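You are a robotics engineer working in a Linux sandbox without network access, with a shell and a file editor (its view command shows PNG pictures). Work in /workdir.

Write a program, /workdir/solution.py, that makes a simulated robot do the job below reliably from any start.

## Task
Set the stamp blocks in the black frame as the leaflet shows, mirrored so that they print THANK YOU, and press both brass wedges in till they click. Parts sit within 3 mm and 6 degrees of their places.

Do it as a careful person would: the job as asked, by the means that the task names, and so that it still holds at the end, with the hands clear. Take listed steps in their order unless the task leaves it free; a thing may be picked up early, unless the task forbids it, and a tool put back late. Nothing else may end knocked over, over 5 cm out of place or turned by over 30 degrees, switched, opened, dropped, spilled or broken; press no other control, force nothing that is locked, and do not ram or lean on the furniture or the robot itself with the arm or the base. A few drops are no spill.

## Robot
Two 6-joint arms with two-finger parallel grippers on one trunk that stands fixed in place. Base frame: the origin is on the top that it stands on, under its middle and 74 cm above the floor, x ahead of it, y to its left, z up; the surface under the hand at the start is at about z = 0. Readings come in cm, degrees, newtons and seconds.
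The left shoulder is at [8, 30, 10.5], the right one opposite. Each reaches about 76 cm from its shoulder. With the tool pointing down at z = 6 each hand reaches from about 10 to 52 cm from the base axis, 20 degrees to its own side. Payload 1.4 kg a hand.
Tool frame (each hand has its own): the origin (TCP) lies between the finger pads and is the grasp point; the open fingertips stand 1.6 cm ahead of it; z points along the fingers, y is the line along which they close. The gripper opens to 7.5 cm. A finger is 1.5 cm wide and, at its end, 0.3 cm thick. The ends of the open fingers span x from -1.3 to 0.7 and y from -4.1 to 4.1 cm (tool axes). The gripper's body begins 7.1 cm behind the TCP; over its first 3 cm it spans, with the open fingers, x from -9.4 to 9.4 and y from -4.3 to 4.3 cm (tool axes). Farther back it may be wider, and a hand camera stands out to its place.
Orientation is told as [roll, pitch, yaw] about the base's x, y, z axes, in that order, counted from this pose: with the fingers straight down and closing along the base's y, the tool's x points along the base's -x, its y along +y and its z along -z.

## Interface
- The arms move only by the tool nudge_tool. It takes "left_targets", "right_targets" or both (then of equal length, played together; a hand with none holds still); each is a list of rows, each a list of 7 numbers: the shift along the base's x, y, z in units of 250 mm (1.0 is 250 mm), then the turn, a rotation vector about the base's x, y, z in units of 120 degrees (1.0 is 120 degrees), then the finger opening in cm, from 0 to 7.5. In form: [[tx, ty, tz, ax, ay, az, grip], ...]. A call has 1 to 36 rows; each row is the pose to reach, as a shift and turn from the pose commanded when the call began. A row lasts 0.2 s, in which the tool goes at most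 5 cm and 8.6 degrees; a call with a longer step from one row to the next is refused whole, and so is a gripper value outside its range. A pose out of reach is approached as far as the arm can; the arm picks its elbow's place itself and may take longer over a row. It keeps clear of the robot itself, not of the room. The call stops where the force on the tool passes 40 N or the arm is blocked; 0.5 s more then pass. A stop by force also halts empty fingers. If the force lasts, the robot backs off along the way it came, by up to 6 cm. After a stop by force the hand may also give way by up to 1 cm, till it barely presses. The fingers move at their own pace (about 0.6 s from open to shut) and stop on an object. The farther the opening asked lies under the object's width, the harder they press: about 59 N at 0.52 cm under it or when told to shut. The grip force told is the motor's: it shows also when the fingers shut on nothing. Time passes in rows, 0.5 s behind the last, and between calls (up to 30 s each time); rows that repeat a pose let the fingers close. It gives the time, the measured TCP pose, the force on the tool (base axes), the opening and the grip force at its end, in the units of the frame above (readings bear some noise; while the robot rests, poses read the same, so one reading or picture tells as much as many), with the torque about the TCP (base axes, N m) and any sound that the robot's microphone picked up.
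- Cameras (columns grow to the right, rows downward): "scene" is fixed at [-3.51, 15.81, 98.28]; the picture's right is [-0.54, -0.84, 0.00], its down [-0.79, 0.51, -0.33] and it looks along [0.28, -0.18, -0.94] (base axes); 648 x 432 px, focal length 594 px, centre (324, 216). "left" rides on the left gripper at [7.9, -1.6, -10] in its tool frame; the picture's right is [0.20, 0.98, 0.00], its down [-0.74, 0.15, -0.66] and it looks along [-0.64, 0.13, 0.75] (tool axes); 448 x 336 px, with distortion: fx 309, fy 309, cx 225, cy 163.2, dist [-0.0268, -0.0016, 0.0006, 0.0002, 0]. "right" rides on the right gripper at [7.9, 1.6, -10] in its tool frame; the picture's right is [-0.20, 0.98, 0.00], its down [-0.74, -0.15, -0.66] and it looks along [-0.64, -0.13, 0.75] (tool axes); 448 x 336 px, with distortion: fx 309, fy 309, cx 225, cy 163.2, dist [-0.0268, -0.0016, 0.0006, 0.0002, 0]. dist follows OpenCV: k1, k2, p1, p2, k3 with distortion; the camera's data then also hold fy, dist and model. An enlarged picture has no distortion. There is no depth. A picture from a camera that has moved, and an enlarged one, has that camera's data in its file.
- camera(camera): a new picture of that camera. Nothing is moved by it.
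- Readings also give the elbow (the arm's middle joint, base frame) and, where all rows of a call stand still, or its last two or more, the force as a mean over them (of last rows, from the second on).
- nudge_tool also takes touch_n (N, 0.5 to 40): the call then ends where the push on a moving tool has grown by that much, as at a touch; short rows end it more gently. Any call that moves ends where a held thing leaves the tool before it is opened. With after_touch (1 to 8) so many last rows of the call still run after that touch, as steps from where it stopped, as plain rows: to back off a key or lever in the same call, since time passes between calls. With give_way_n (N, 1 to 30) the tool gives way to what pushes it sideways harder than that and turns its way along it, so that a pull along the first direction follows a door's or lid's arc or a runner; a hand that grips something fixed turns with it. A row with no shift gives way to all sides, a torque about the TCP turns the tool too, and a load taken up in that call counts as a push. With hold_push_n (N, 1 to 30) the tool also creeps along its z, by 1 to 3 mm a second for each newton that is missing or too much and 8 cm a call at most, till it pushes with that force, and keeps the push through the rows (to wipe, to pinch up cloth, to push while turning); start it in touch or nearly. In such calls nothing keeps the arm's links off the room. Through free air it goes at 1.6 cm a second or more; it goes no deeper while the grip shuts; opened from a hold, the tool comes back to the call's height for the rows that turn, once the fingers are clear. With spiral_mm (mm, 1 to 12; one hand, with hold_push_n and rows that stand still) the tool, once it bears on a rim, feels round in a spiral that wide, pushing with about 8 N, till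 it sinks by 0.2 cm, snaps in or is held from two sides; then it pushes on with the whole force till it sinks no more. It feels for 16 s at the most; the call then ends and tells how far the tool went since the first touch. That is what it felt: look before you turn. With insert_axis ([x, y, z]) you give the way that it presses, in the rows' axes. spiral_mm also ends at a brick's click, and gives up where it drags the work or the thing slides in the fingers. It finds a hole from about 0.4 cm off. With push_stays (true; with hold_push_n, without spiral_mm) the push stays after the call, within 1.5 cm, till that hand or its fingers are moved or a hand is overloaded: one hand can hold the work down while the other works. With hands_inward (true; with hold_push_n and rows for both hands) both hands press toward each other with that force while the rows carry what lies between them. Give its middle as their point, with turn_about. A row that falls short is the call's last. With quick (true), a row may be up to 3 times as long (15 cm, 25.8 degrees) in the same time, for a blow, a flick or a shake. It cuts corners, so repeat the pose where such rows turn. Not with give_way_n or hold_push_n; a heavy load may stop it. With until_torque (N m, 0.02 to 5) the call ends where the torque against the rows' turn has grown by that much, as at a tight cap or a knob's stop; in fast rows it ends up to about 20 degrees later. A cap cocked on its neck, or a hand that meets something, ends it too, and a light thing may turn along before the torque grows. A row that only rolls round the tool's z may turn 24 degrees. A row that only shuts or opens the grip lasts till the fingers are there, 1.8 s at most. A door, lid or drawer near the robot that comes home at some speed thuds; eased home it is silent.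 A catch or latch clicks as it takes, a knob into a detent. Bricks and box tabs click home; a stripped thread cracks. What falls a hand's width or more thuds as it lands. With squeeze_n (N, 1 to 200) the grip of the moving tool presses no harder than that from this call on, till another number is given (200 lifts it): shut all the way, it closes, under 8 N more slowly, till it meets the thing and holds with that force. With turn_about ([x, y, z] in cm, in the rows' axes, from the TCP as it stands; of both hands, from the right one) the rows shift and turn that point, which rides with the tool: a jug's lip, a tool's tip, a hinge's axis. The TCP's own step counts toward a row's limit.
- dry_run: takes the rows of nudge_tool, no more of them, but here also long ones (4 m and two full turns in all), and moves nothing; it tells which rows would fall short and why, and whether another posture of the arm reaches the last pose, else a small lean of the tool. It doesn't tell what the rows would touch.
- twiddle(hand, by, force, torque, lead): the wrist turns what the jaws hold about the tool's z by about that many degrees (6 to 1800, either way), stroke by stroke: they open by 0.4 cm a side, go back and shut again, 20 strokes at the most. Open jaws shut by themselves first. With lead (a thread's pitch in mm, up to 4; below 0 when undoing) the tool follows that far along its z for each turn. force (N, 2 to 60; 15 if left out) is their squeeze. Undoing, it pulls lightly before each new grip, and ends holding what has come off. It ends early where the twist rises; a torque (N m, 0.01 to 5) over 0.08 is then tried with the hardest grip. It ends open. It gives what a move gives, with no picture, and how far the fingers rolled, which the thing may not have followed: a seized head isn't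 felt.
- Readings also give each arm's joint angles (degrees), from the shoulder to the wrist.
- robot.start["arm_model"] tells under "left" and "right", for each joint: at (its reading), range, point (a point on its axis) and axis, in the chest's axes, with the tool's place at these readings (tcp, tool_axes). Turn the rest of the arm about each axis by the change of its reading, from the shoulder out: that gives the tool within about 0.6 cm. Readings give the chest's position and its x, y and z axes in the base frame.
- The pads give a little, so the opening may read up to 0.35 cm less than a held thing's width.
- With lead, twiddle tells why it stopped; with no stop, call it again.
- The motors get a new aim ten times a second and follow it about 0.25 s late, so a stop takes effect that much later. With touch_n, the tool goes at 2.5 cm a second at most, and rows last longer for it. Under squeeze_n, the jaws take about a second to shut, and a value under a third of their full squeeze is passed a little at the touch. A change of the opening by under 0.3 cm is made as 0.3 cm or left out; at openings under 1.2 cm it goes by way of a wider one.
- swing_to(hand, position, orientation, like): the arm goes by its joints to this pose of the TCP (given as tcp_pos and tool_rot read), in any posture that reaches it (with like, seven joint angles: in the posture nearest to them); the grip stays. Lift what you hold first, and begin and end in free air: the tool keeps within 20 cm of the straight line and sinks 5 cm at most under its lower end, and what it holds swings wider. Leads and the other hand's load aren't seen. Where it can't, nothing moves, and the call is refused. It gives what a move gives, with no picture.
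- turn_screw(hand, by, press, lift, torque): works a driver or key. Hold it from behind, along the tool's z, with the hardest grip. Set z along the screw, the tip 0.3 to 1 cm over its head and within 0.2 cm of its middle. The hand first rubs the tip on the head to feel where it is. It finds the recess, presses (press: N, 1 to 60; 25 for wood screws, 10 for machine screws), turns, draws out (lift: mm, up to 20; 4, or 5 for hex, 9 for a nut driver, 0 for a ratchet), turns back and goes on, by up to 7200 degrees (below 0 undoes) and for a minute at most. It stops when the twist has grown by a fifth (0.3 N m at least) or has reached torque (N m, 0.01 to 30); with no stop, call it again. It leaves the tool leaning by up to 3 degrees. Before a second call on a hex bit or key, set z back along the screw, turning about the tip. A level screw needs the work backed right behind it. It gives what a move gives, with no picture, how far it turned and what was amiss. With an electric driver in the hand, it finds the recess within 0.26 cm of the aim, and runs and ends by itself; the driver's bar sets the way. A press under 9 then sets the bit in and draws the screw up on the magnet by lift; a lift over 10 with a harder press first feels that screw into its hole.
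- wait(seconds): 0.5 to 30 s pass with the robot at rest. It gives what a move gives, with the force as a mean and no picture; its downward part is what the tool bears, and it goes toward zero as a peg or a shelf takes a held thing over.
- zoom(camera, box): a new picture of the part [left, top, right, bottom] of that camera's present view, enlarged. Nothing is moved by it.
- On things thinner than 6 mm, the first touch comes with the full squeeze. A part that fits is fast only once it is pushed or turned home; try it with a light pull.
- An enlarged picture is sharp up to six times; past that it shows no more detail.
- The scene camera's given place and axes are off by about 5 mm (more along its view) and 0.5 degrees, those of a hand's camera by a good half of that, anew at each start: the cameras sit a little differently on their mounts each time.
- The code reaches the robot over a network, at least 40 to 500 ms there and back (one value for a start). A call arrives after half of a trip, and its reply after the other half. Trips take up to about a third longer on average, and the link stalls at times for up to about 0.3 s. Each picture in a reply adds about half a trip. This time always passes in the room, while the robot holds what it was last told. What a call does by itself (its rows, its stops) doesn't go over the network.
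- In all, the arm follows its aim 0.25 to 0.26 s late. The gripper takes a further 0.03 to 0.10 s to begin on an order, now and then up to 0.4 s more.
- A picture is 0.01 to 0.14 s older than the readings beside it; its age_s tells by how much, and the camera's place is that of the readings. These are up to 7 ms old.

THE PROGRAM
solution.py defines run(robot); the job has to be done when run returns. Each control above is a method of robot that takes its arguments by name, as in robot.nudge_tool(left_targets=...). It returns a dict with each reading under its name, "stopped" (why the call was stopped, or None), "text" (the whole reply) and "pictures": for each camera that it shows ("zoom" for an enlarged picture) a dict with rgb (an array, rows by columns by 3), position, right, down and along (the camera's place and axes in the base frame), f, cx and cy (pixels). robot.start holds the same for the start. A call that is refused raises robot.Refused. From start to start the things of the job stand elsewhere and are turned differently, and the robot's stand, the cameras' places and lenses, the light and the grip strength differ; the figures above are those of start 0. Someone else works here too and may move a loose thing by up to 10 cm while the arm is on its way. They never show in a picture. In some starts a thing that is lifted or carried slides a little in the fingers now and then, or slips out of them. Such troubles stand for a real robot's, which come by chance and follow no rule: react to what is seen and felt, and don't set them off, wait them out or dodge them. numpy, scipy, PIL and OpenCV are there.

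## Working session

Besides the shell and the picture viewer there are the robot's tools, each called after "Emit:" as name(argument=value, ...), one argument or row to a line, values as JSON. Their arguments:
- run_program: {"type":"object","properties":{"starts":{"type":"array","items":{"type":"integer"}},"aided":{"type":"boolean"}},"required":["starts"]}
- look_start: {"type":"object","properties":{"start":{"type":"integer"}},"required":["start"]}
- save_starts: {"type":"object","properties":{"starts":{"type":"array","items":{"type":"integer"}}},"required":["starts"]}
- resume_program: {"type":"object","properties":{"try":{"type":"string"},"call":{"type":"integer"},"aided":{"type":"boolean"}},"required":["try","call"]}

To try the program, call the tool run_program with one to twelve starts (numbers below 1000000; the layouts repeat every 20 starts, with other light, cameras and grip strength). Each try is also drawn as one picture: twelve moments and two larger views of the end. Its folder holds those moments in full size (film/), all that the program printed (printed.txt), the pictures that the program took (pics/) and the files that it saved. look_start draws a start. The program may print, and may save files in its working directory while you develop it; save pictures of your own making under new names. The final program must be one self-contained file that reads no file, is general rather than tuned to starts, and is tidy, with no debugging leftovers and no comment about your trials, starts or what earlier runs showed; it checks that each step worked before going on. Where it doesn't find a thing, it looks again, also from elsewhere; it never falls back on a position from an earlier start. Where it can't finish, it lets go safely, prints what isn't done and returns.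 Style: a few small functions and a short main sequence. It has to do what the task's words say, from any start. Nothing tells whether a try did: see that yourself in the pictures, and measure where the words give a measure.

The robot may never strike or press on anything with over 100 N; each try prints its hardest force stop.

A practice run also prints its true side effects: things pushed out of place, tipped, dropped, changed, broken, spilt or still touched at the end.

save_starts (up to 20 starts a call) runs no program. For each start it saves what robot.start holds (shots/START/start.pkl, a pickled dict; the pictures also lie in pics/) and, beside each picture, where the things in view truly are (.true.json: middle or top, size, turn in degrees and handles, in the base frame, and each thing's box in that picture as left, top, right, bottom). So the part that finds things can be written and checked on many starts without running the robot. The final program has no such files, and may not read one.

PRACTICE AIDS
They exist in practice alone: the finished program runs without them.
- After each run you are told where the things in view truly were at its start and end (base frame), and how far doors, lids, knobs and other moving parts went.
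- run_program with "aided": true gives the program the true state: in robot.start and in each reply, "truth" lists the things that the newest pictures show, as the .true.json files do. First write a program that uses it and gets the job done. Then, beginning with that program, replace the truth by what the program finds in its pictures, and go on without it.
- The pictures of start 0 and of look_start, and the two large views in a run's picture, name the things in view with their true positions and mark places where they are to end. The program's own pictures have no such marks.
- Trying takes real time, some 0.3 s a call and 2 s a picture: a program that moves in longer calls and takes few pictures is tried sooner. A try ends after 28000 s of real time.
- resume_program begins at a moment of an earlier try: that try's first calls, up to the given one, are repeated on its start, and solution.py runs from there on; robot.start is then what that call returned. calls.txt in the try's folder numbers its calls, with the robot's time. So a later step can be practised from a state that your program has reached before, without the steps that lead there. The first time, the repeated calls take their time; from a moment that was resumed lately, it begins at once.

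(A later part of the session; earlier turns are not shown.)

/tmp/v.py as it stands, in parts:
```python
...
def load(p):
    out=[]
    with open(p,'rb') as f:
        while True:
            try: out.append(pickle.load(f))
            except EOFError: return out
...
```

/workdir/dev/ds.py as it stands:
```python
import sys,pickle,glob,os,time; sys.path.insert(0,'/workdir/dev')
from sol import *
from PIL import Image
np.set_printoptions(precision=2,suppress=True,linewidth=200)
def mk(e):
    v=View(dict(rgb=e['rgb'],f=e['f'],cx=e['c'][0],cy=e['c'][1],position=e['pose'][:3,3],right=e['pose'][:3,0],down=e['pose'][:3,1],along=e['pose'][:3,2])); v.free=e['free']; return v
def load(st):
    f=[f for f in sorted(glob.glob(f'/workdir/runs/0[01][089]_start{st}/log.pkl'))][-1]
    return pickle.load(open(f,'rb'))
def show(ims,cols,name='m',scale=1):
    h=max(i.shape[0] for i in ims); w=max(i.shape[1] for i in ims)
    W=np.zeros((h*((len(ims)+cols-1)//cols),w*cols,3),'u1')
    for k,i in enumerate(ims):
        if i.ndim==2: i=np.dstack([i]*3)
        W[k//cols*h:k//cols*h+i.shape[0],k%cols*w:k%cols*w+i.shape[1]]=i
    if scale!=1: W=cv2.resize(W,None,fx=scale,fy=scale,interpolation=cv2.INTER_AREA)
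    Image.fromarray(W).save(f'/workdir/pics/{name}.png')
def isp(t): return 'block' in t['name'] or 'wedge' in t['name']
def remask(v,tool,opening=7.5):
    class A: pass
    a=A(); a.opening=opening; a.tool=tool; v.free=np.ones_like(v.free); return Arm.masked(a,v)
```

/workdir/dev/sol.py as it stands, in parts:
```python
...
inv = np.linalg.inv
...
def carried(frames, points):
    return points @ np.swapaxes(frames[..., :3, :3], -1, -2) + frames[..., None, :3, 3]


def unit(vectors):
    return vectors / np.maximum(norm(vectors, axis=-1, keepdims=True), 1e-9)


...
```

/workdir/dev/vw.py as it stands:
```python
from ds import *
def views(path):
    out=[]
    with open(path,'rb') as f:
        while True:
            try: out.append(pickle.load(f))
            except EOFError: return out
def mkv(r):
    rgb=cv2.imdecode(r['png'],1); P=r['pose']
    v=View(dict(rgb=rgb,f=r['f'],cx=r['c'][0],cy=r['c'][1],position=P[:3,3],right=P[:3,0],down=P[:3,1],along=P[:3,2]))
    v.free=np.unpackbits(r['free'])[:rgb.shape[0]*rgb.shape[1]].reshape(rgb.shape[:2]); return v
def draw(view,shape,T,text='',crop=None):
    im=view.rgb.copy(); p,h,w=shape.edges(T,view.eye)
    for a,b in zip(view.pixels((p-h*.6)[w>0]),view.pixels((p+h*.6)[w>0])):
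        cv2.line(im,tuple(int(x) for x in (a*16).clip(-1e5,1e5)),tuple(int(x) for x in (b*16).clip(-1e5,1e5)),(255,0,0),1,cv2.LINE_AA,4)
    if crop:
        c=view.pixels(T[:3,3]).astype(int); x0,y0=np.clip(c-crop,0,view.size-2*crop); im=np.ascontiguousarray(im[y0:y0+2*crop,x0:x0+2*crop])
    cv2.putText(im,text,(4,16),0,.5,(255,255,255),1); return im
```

```bash
cd /workdir/dev && cat > t_w9.py <<'EOF'
from vw import *
O=pickle.load(open('wedges2.pkl','rb')); A=pickle.load(open('w5.pkl','rb'))
T=np.array([unit(carried(inv(r['true']),r['pose'][None,:3,3])[0]) for r in O]); ok=np.array([a['ok'] for a in A]); ok[21]=False
E=np.array([a['b'] for a in A])*np.minimum(1,.5+np.abs(T[:,1]))[:,None]; M=E[:,:1]-E[:,1:]
print('single view, per flip: min, 1%, 5%, median'); print(np.percentile(M[ok],[0,1,5,50],axis=0).T)
G={}
for r,m,o in zip(O,M,ok):
    if o: G.setdefault(r['group'],[]).append(m)
print('worst running sum per flip',np.min([np.cumsum(g,0).min(0) for g in G.values()],0))
EOF
python3 t_w9.py; cd /workdir; for s in 408 401; do echo == $s; grep -B7 "holds the hand up\|cannot be set down" runs/026_start$s/dbg.txt | grep -v "^--" | cut -c1-150 | head -44; done
```

```text
single view, per flip: min, 1%, 5%, median
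[[-0.06 -0.01  0.05  0.42]
 [-0.11 -0.03  0.05  0.41]
 [-0.14 -0.01  0.08  0.43]]
worst running sum per flip [-0.06 -0.08 -0.14]
== 408
 232   474    tip [ 0.38 -0.23  1.03] F [-1.1  2.4 17.9] 5 
 233   475    tip [ 0.36 -0.22  0.94] F [ 0.2 -0.2 23.8] 3 
 234   477    tip [ 0.46 -0.39  0.77] F [-0.   0.8 29.2] 3 
 235   478    tip [ 0.49 -0.45  0.45] F [ 1.3  0.3 32. ] 3 
 236   479    STOPPED stopped in row 3 (right hand): the force on the tool passed its limit at 42 N (the readings are from after the stop); the comman
 236   479    TROUBLE in nudge the hand was stopped
 236   479   press
 240   486     TROUBLE in reach something holds the hand up
 289   598     frame sup 2.05 sh 0.67 [-0.03 -0.03 -0.03] err [-0.    0.02  0.  ] yaw -90/-90.0 tilt 0/0
 290   598     see_load True change [ 0.02  0.07  0.1   0.1   0.91 -0.09] err [-0.06 -0.09 -0.02] yaw -90/-90.0 tilt 1/1
 291   603      at [ 0.58  0.08  2.72  7.58 -0.73  0.05] F [-0.6  1.4 -1.3] 8 
 292   604      at [0.05 0.45 2.48 8.55 1.33 0.28] F [-0.5 -0.6  3.5] 3 
 293   605      at [-0.05  0.44  2.46  8.74  1.51  0.6 ] F [ 1.5 -0.3  4.4] 3 
 294   607      at [-0.07  0.43  2.46  8.86  1.54  0.53] F [ 0.9 -1.   4.1] 3 
 295   608      at [0.   0.5  2.44 8.97 1.56 0.44] F [-0.3 -1.5  4.9] 3 
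 295   608      TROUBLE in reach something holds the hand up
 317   639     frame sup 3.53 sh 0.66 [-0.   -0.01  0.28] err [-0.01 -0.09  0.  ] yaw -90/-90.0 tilt 0/0
 318   639     see_load True change [-0.16  0.09 -0.21  0.24  0.14 -0.04] err [-0.09 -0.06  0.03] yaw -90/-91.0 tilt 0/0
 319   643      at [ 0.41  0.1   2.91  7.55 -0.08 -0.3 ] F [-0.6  1.4  1. ] 8 
 320   645      at [ 0.43  0.25  2.48  8.18  0.58 -0.34] F [ 0.6 -0.6  6.3] 3 
 321   646      at [ 0.36  0.23  2.45  8.33  0.62 -0.02] F [ 1.  -1.   7.5] 3 
 322   648      at [0.33 0.23 2.45 8.41 0.64 0.  ] F [ 3.2 -2.2  6.8] 3 
 323   649      at [0.36 0.27 2.47 8.49 0.65 0.07] F [ 0.8 -1.8  6.5] 3 
 323   649      TROUBLE in reach something holds the hand up
 326   653     frame sup 3.50 sh 0.67 [0.   0.02 0.  ] err [-0.   -0.08  0.  ] yaw -90/-90.0 tilt 0/0
 327   653     see_load True change [ 0.04  0.02 -0.05  0.04  0.19  0.06] err [-0.13 -0.09  0.08] yaw -90/-90.0 tilt 0/1
 328   658      at [ 0.55  0.14  2.85  7.4  -0.25  0.08] F [-0.3  0.3 -0.3] 8 
 329   659      at [ 0.52  0.09  2.47  7.48 -0.27 -0.56] F [2.  0.  8.6] 3 
 330   660      at [ 0.5   0.11  2.47  7.54  0.3  -0.39] F [ 1.  -0.2  8.9] 3 
 331   662      at [ 0.46  0.13  2.47  7.93  0.37 -0.11] F [ 0.7 -0.3  8.3] 3 
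 332   663      at [ 0.43  0.14  2.47  8.1   0.31 -0.04] F [ 1.5 -0.1  8.2] 3 
 332   663      TROUBLE in reach something holds the hand up
 349   695     measure known m 1.97 sh 0.59 wedge [27.67 -5.69  2.75] up[ 0.  0. -1.] ev[ 1.23 -0.23  0.58  0.54] err [ 0.    0.06 -0.05] yaw -90/-90.
 349   695     grip right lean 54 pad [ 0.33  0.   -0.76] axis 1 [ 30.  -2. 139.   9.  45.  45.]
 352   707     reach 1 [ 0.01 -0.06 -0.02  0.03  0.19  0.04]
 354   710    taken right opening 1.84
 354   710    place (array([ 23.86, -17.72,   1.25]), array([1., 0., 0.]), 'lean -36')
 354   710    put_down
 357   723     see_load True change [-0.18  0.08 -0.15  0.21  0.37 -0.07] err [ 0.02 -0.03  0.02] yaw 95/-177.0 tilt 90/90
 357   723     TROUBLE in put_down the part cannot be set down there
== 401
 533  1001    tip [ 0.43 -0.22  1.04] F [ 1.5 -0.5 17. ] 6 
 534  1002    tip [ 0.4  -0.26  1.  ] F [ 0.5  0.6 24.3] 3 
 535  1003    tip [ 0.47 -0.4   0.82] F [ 1.9  0.5 29.2] 3 
 536  1005    tip [ 0.47 -0.45  0.51] F [ 5.5 -0.6 32.7] 3 
 537  1006    STOPPED stopped in row 3 (right hand): the force on the tool passed its limit at 41 N (the readings are from after the stop); the comman
 537  1006    TROUBLE in nudge the hand was stopped
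 537  1006   press
 541  1012     TROUBLE in reach something holds the hand up
 549  1030    tip [-0.15  0.11  0.56] F [ 0.7  0.5 22.9] 4 
 550  1031    tip [-0.24  0.1   0.35] F [ 2.3 -1.3 28. ] 4 
 551  1033    tip [-0.33  0.05 -0.08] F [ 3.5  0.3 32.1] 4 
 552  1034    STOPPED stopped in row 3 (left hand): the arm was blocked (hand on something outside); the commanded pose is now the measured one
 552  1034    TROUBLE in nudge the hand was stopped
 552  1034  ==== advance wedge cpu 161
 552  1034    examine wedge? [29.57 -5.7   2.75] up[0. 0. 1.] ev[0. 0. 0. 0.]
 556  1040      TROUBLE in reach something holds the hand up
```

```bash
cd /workdir; wc -l dev/src/*.py; cat dev/build.py
```

```text
   67 dev/src/a_head.py
  123 dev/src/b_kin.py
  174 dev/src/c_view.py
  363 dev/src/d_parts.py
  127 dev/src/e_room.py
  251 dev/src/f_arm.py
  115 dev/src/g_scan.py
  170 dev/src/h_plan.py
  243 dev/src/i_work.py
   37 dev/src/j_main.py
 1670 total
import glob,sys
s=''.join(open(f).read() for f in sorted(glob.glob('/workdir/dev/src/*.py'))).rstrip()+'\n'
open('/workdir/dev/sol.py','w').write(s)
if len(sys.argv)>1: open('/workdir/solution.py','w').write(s+(open(sys.argv[1]).read() if sys.argv[1]!='final' else ''))
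```

```bash
cd /workdir; cat dev/src/i_work.py dev/src/j_main.py
```

```text
# ---------------------------------------------------------------- handling

def locate(arms, name):
    """The loose part of this name that was seen last, or else one that has to be stood up before it can be read."""
    room = arms[0].room

    def loose(wanted):
        return [part for part in room.parts[::-1] if part.name == wanted and not part.seated]

    for part in [part for part in room.parts if not part.seated]:
        if room.at_frame(part.place) or part.name is None and not loose(name):
            examine(arms, part)
    if not loose(name) and (len(room.parts) < 12 or not loose(None)):
        survey(arms, lambda: loose(name), room.lost_at)
    for part in loose(name) + loose(None):
        examine(arms, part)
        if part in loose(name) + loose(None):
            return part
    raise Trouble('it was not found')


def plan_grip(arms, part, slot):
    """Hovers over a part till a close look bears out the plan; gives the arm and the tool pose for the grip."""
    looked = None
    for inertia in (.6, .6, 2, 6, 20):
        arm, tool = choose_grip(arms, part, slot, inertia)
        if looked is arm and apart(arm.tool, backed_off(tool)) < 1.4:
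            return arm, tool
        arm.hover(tool, backed_off(tool))
        scan(arm)
        looked = arm
        if measure(arm, part.place, part) is not part:
            arm.room.forget(part)
            raise Trouble('the part is not where it was')
        if part.name not in (slot.name, None):
            raise Trouble('this is another block')
    raise Trouble('the part cannot be made out')


def squared(hold):
    """How a part sits once the fingers have shut on it: in the middle, with two faces flat on the pads."""
    normal = hold[:3, np.abs(hold[1, :3]).argmax()]
    return stepped(hold, np.r_[0, -hold[1, 3], 0, np.degrees(np.cross(normal * np.sign(normal[1]), Y))])


def take(arms, part, slot):
    """Grips a part, checks that by the finger opening and lifts it. Gives the arm."""
    arm, tool = plan_grip(arms, part, slot)
    size = width(part.shape, inv(part.pose) @ tool)
    arm.goal, arm.retreat = tool, backed_off(tool)
    arm.set_grip(size + PLAY)
    arm.reach(backed_off(tool, 2), .25)
    arm.reach(tool, .12)
    arm.hold = squared(inv(arm.tool) @ part.pose)
    arm.set_grip(0)
    if not width(part.shape, inv(arm.hold)) - .45 < arm.opening < size + .2:
        arm.room.forget(part)
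        arm.set_grip(size + PLAY)
        raise Trouble('the fingers did not close on the part')
    arm.load, arm.room.lost_at = part, None
    arm.withdraw()
    return arm


def see_load(arm):
    """Measures how the part sits between the fingers, where it may have slid. Tells whether that came out clearly."""
    part, view, tool = arm.load, arm.close_up(arm.load.place), arm.tool
    view.free[:] = 1
    axes = np.kron(np.eye(2), tool[:3, :3])
    spread = axes @ np.diag([.2, .15, .2, 1, 2, 1]) ** 2 @ axes.T
    near_finger, fits = pose([-2, np.sign(arm.mount[1, 3]) * (arm.opening / 2 + .95), -2.5]), []
    for aside, slide, pitch in lattice((-.15, 0, .15), (-.6, -.3, 0, .3), (-9, 0, 9)):
        hiders = [(tool @ pose(aside * Y) @ near_finger, (2.7, 1.1, 4.1))]
        start = tool @ stepped(arm.hold, np.array([.74 * slide, aside, .66 * slide, 0, pitch, 0]))
        found, support, _ = fit(view, part.shape, start, spread, .2, hiders)
        score = support + .3 * part.shows_sign(view, found, hiders) - .4 * abs(slide) - .04 * abs(pitch)
        fits.append((score, support, found))
    _, support, found = max(fits, key=lambda entry: entry[0])
    if support > .25:
        arm.hold = inv(tool) @ found
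    return support > .25


def release(arm):
    arm.let_up()
    arm.load, arm.retreat = None, backed_off(arm.tool)
    arm.set_grip(arm.opening + .2 + PLAY)
    arm.withdraw()


def put_down(arm, stop):
    """Sets the part in the hand down at a stop and looks at it there."""
    part = arm.load
    arm.hover(stop @ inv(arm.hold), backed_off(stop @ inv(arm.hold)))
    scan(arm)
    see_load(arm)
    tool, gap = stop @ inv(arm.hold), min(box_gap(stop[:3, 3], *box) for box in arm.room.solids(part))
    if gap < 1.8 or np.isinf(strain(arm, part, stop, inv(arm.hold)[None])):
        raise Trouble('the part cannot be set down there')
    arm.retreat = backed_off(tool)
    arm.reach(pose(.7 * Z) @ tool, .3)
    arm.glide([pose(-.1 * Z) @ tool], [-Z], .15)
    release(arm)
    part.seen_from = part.seen_from[:0]
    measure(arm, part.place, part)


WAYS_IN = {  # along, across, up, roll; the push along, across, up
    BLOCK: np.array([(.45, .25, .8, 8, 0, 0, -1.5), (.45, -.25, .8, 8, 0, -2, -1.5),
                     (.45, -.2, .1, 8, 0, -.5, -3), (.45, 0, 0, 0, 0, 0, -1)]),
    WEDGE: np.array([(0, .25, 1.4, 8, -1, 0, 0), (0, .25, .8, 8, -1, 0, -1.5), (0, -.25, .8, 8, -1, -2, -1.5),
                     (0, -.2, .25, 8, -.5, -.5, -4), (0, 0, .15, 0, 0, 0, -3)])}


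def sink(arm, slot, tool, way):
    """Lands one edge of the part in the channel, slides that edge to the wall and lets the part sink along it."""
    arm.reach(tool(.45, *way[0, 1:2], 3, way[0, 3]), .4)
    arm.reach(tool(.45, *way[0, 1:2], 1.6, way[0, 3]), .2)
    arm.glide([tool(*row) for row in way[:, :4]], way[:, 4:] @ slot.pose[:3, :3].T, .2)
    return arm.load.place[2] - slot.pose[2, 3] < .45


def insert(arms, arm, slot):
    """Sets the part in the hand into its channel and slides it up to its neighbour."""
    part = arm.load
    twin = part.twins[seating_strain(arm, part, slot, inv(arm.hold)[None]).argmin()]

    def tool(along, across, up, roll=0):
        return slot.pose @ pose([along, across, up]) @ turn(X, roll) @ twin @ inv(arm.hold)

    arm.hover(tool(0, 0, 0), tool(.45, 0, 3.8))
    measure_frame(arms, arm)
    if not see_load(arm) or np.isinf(seating_strain(arm, part, slot, inv(arm.hold)[None]).min()):
        raise Trouble('the part has slid in the fingers')
    arm.retreat = tool(.45, 0, 3.8)
    if not sink(arm, slot, tool, WAYS_IN[part.shape]):
        raise Trouble('the part did not go into the channel')
    if part.shape is BLOCK:
        arm.glide([tool(-.1, 0, .05)], [-1.5 * slot.pose[:3, 0]], .2)
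    release(arm)
    part.pose = slot.pose @ twin


def sits(arm, part, slot):
    """Looks whether a part stands in its slot and shows the right sign the right way round."""
    view, hiders, sights = arm.close_up(part.place), arm.room.solids(but=part), []
    for shift in (-.2, 0, .3, .6, .9):
        start = pose(shift * slot.pose[:3, 0]) @ part.pose
        found, support, _ = fit(view, part.shape, start, np.diag([.12, .12, .05, 1.5, 1.5, 1.5]) ** 2, .2, hiders)
        score = support + .45 * part.shows_sign(view, found, hiders) - .2 * abs(shift)
        sights.append((score, norm(found[:3, 3] - part.place)))
    score, off = max(sights)
    return score > .15 and off < .42


def check_seat(arms, arm, part, slot):
    """Counts a part as seated if it looks so from where the hand is, or else from above."""
    if not sits(arm, part, slot):
        arm = look_at(arms, part.place, lambda eyes: unit(eyes - part.place)[:, 2].clip(0, .85) ** 2)
        arm.look()
        if not sits(arm, part, slot):
            measure(arm, part.place, part)
            raise Trouble('the part does not sit in its slot')
    part.seated = True


def press(arms, slot):
    """Pushes a wedge down and a little against the blocks with the shut fingertips, ever harder, till it clicks."""
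    room, clicks, wedge = slot.room, slot.room.clicks, slot.part
    off_the_blocks = pose(lattice([.4, .2, .55, .2], [0], WEDGE.half[2:]))
    tips = off_the_blocks @ turn(Z, np.arange(0, 360, 90)) @ DOWN @ pose([-.07, 0, -TIP])
    costs = np.array([strain(arm, wedge, pose(Z) @ slot.pose, tips) + .3 * (arm is not room.busy) + [0, .5, 0, .5]
                      for arm in arms])
    side, best = np.unravel_index(costs.argmin(), costs.shape)
    arm = arms[side]

    def tool(up):
        return pose(up * Z) @ slot.pose @ tips[best]

    arm.hover(tool(1), tool(3))
    measure_frame(arms, arm)
    arm.retreat = tool(3)
    arm.set_grip(0)
    arm.reach(tool(.7), .15)
    arm.glide([tool(.1)], [-2 * Z], .2)
    for force in (15, 21, 27, 32, 36):
        if room.clicks <= clicks:
            arm.glide([tool(between(tool(0), arm.tool)[2] - .1)], [-force * (Z + .1 * slot.pose[:3, 0])])
    arm.withdraw()
    arm.failures += [arm.goal] * (room.clicks <= clicks)


def lock(arms, slot):
    """Presses a row's wedge home, and the one before again if a click is still owing."""
    for row in range(slot.row, -1, -1):
        if slot.room.clicks <= slot.row:
            press(arms, Slot(slot.room, row, ROWS[row].index('wedge')))
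    if slot.room.clicks <= slot.row:
        raise Trouble('it did not click')


def advance(arms, slot):
    """Takes the part for a slot one step on: into the slot or to a stop. Tells whether it is in."""
    arm = next((arm for arm in arms if arm.load), None) or take(arms, locate(arms, slot.name), slot)
    part, stop = arm.load, choose_place(arms, arm, slot)
    if stop is not None:
        put_down(arm, stop)
        return False
    insert(arms, arm, slot)
    check_seat(arms, arm, part, slot)
    return True


def keep_trying(arms, step, slot, tries):
    """Repeats a step till it is done, and tells whether it is; a goal at which it fails is shunned from then on."""
    for _ in range(tries):
        for arm in arms:
            arm.goal = None
        try:
            if step(arms, slot) is not False:
                return True
        except FAULTS as trouble:
            print(f'{slot.name}: {trouble}')
            for arm in arms:
                arm.failures += [] if arm.goal is None else [arm.goal]
    return False


def fill(arms, slot):
    """Gets a part into its slot for good; a wedge that will not click is looked at anew, taken out and set again."""
    for _ in range(3):
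        if not keep_trying(arms, advance, slot, 16):
            break
        if slot.name != 'wedge' or keep_trying(arms, lock, slot, 3):
            return
        wedge = slot.part
        slot.room.parts.remove(wedge)
        slot.room.parts.append(Part(WEDGE, wedge.pose))
        for arm in arms:
            arm.failures = []
    raise Trouble(f'the {slot.name} could not be set')


def get_bearings(arms):
    room = arms[0].room
    for arm in arms:
        arm.park()
    room.views.append(View(arms[0].robot.camera(camera='scene')['pictures']['scene']))
    survey(arms, lambda: False)
    room.find_frame()
    room.find_leaflet()
    room.parts = [part for part in room.parts if room.on_table(part.place)]


def clear_away(arms):
    """Sets down whatever is still held and takes the hands away."""
    for arm in sorted(arms, key=lambda arm: arm is not arm.room.busy):
        for _ in range(6):
            try:
                if arm.load:
                    frames = stops(arm.room, arm.load)
                    put_down(arm, frames[strain(arm, arm.load, frames, inv(arm.hold)[None]).argmin()])
                if arm is arm.room.busy:
                    arm.park()
            except FAULTS:
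                arm.failures += [] if arm.goal is None else [arm.goal]


def run(robot):
    room = Room(find_mat(View(robot.start['pictures']['scene'])))
    arms = [Arm(robot, name, room) for name in ('left', 'right')]
    slots = [Slot(room, row, index) for row, index in np.ndindex(2, 6)]
    try:
        get_bearings(arms)
        while slots:
            fill(arms, slots[0])
            slots.pop(0)
    except FAULTS as trouble:
        print(f'Not done: {", ".join(slot.name for slot in slots)} ({trouble})')
    clear_away(arms)
```

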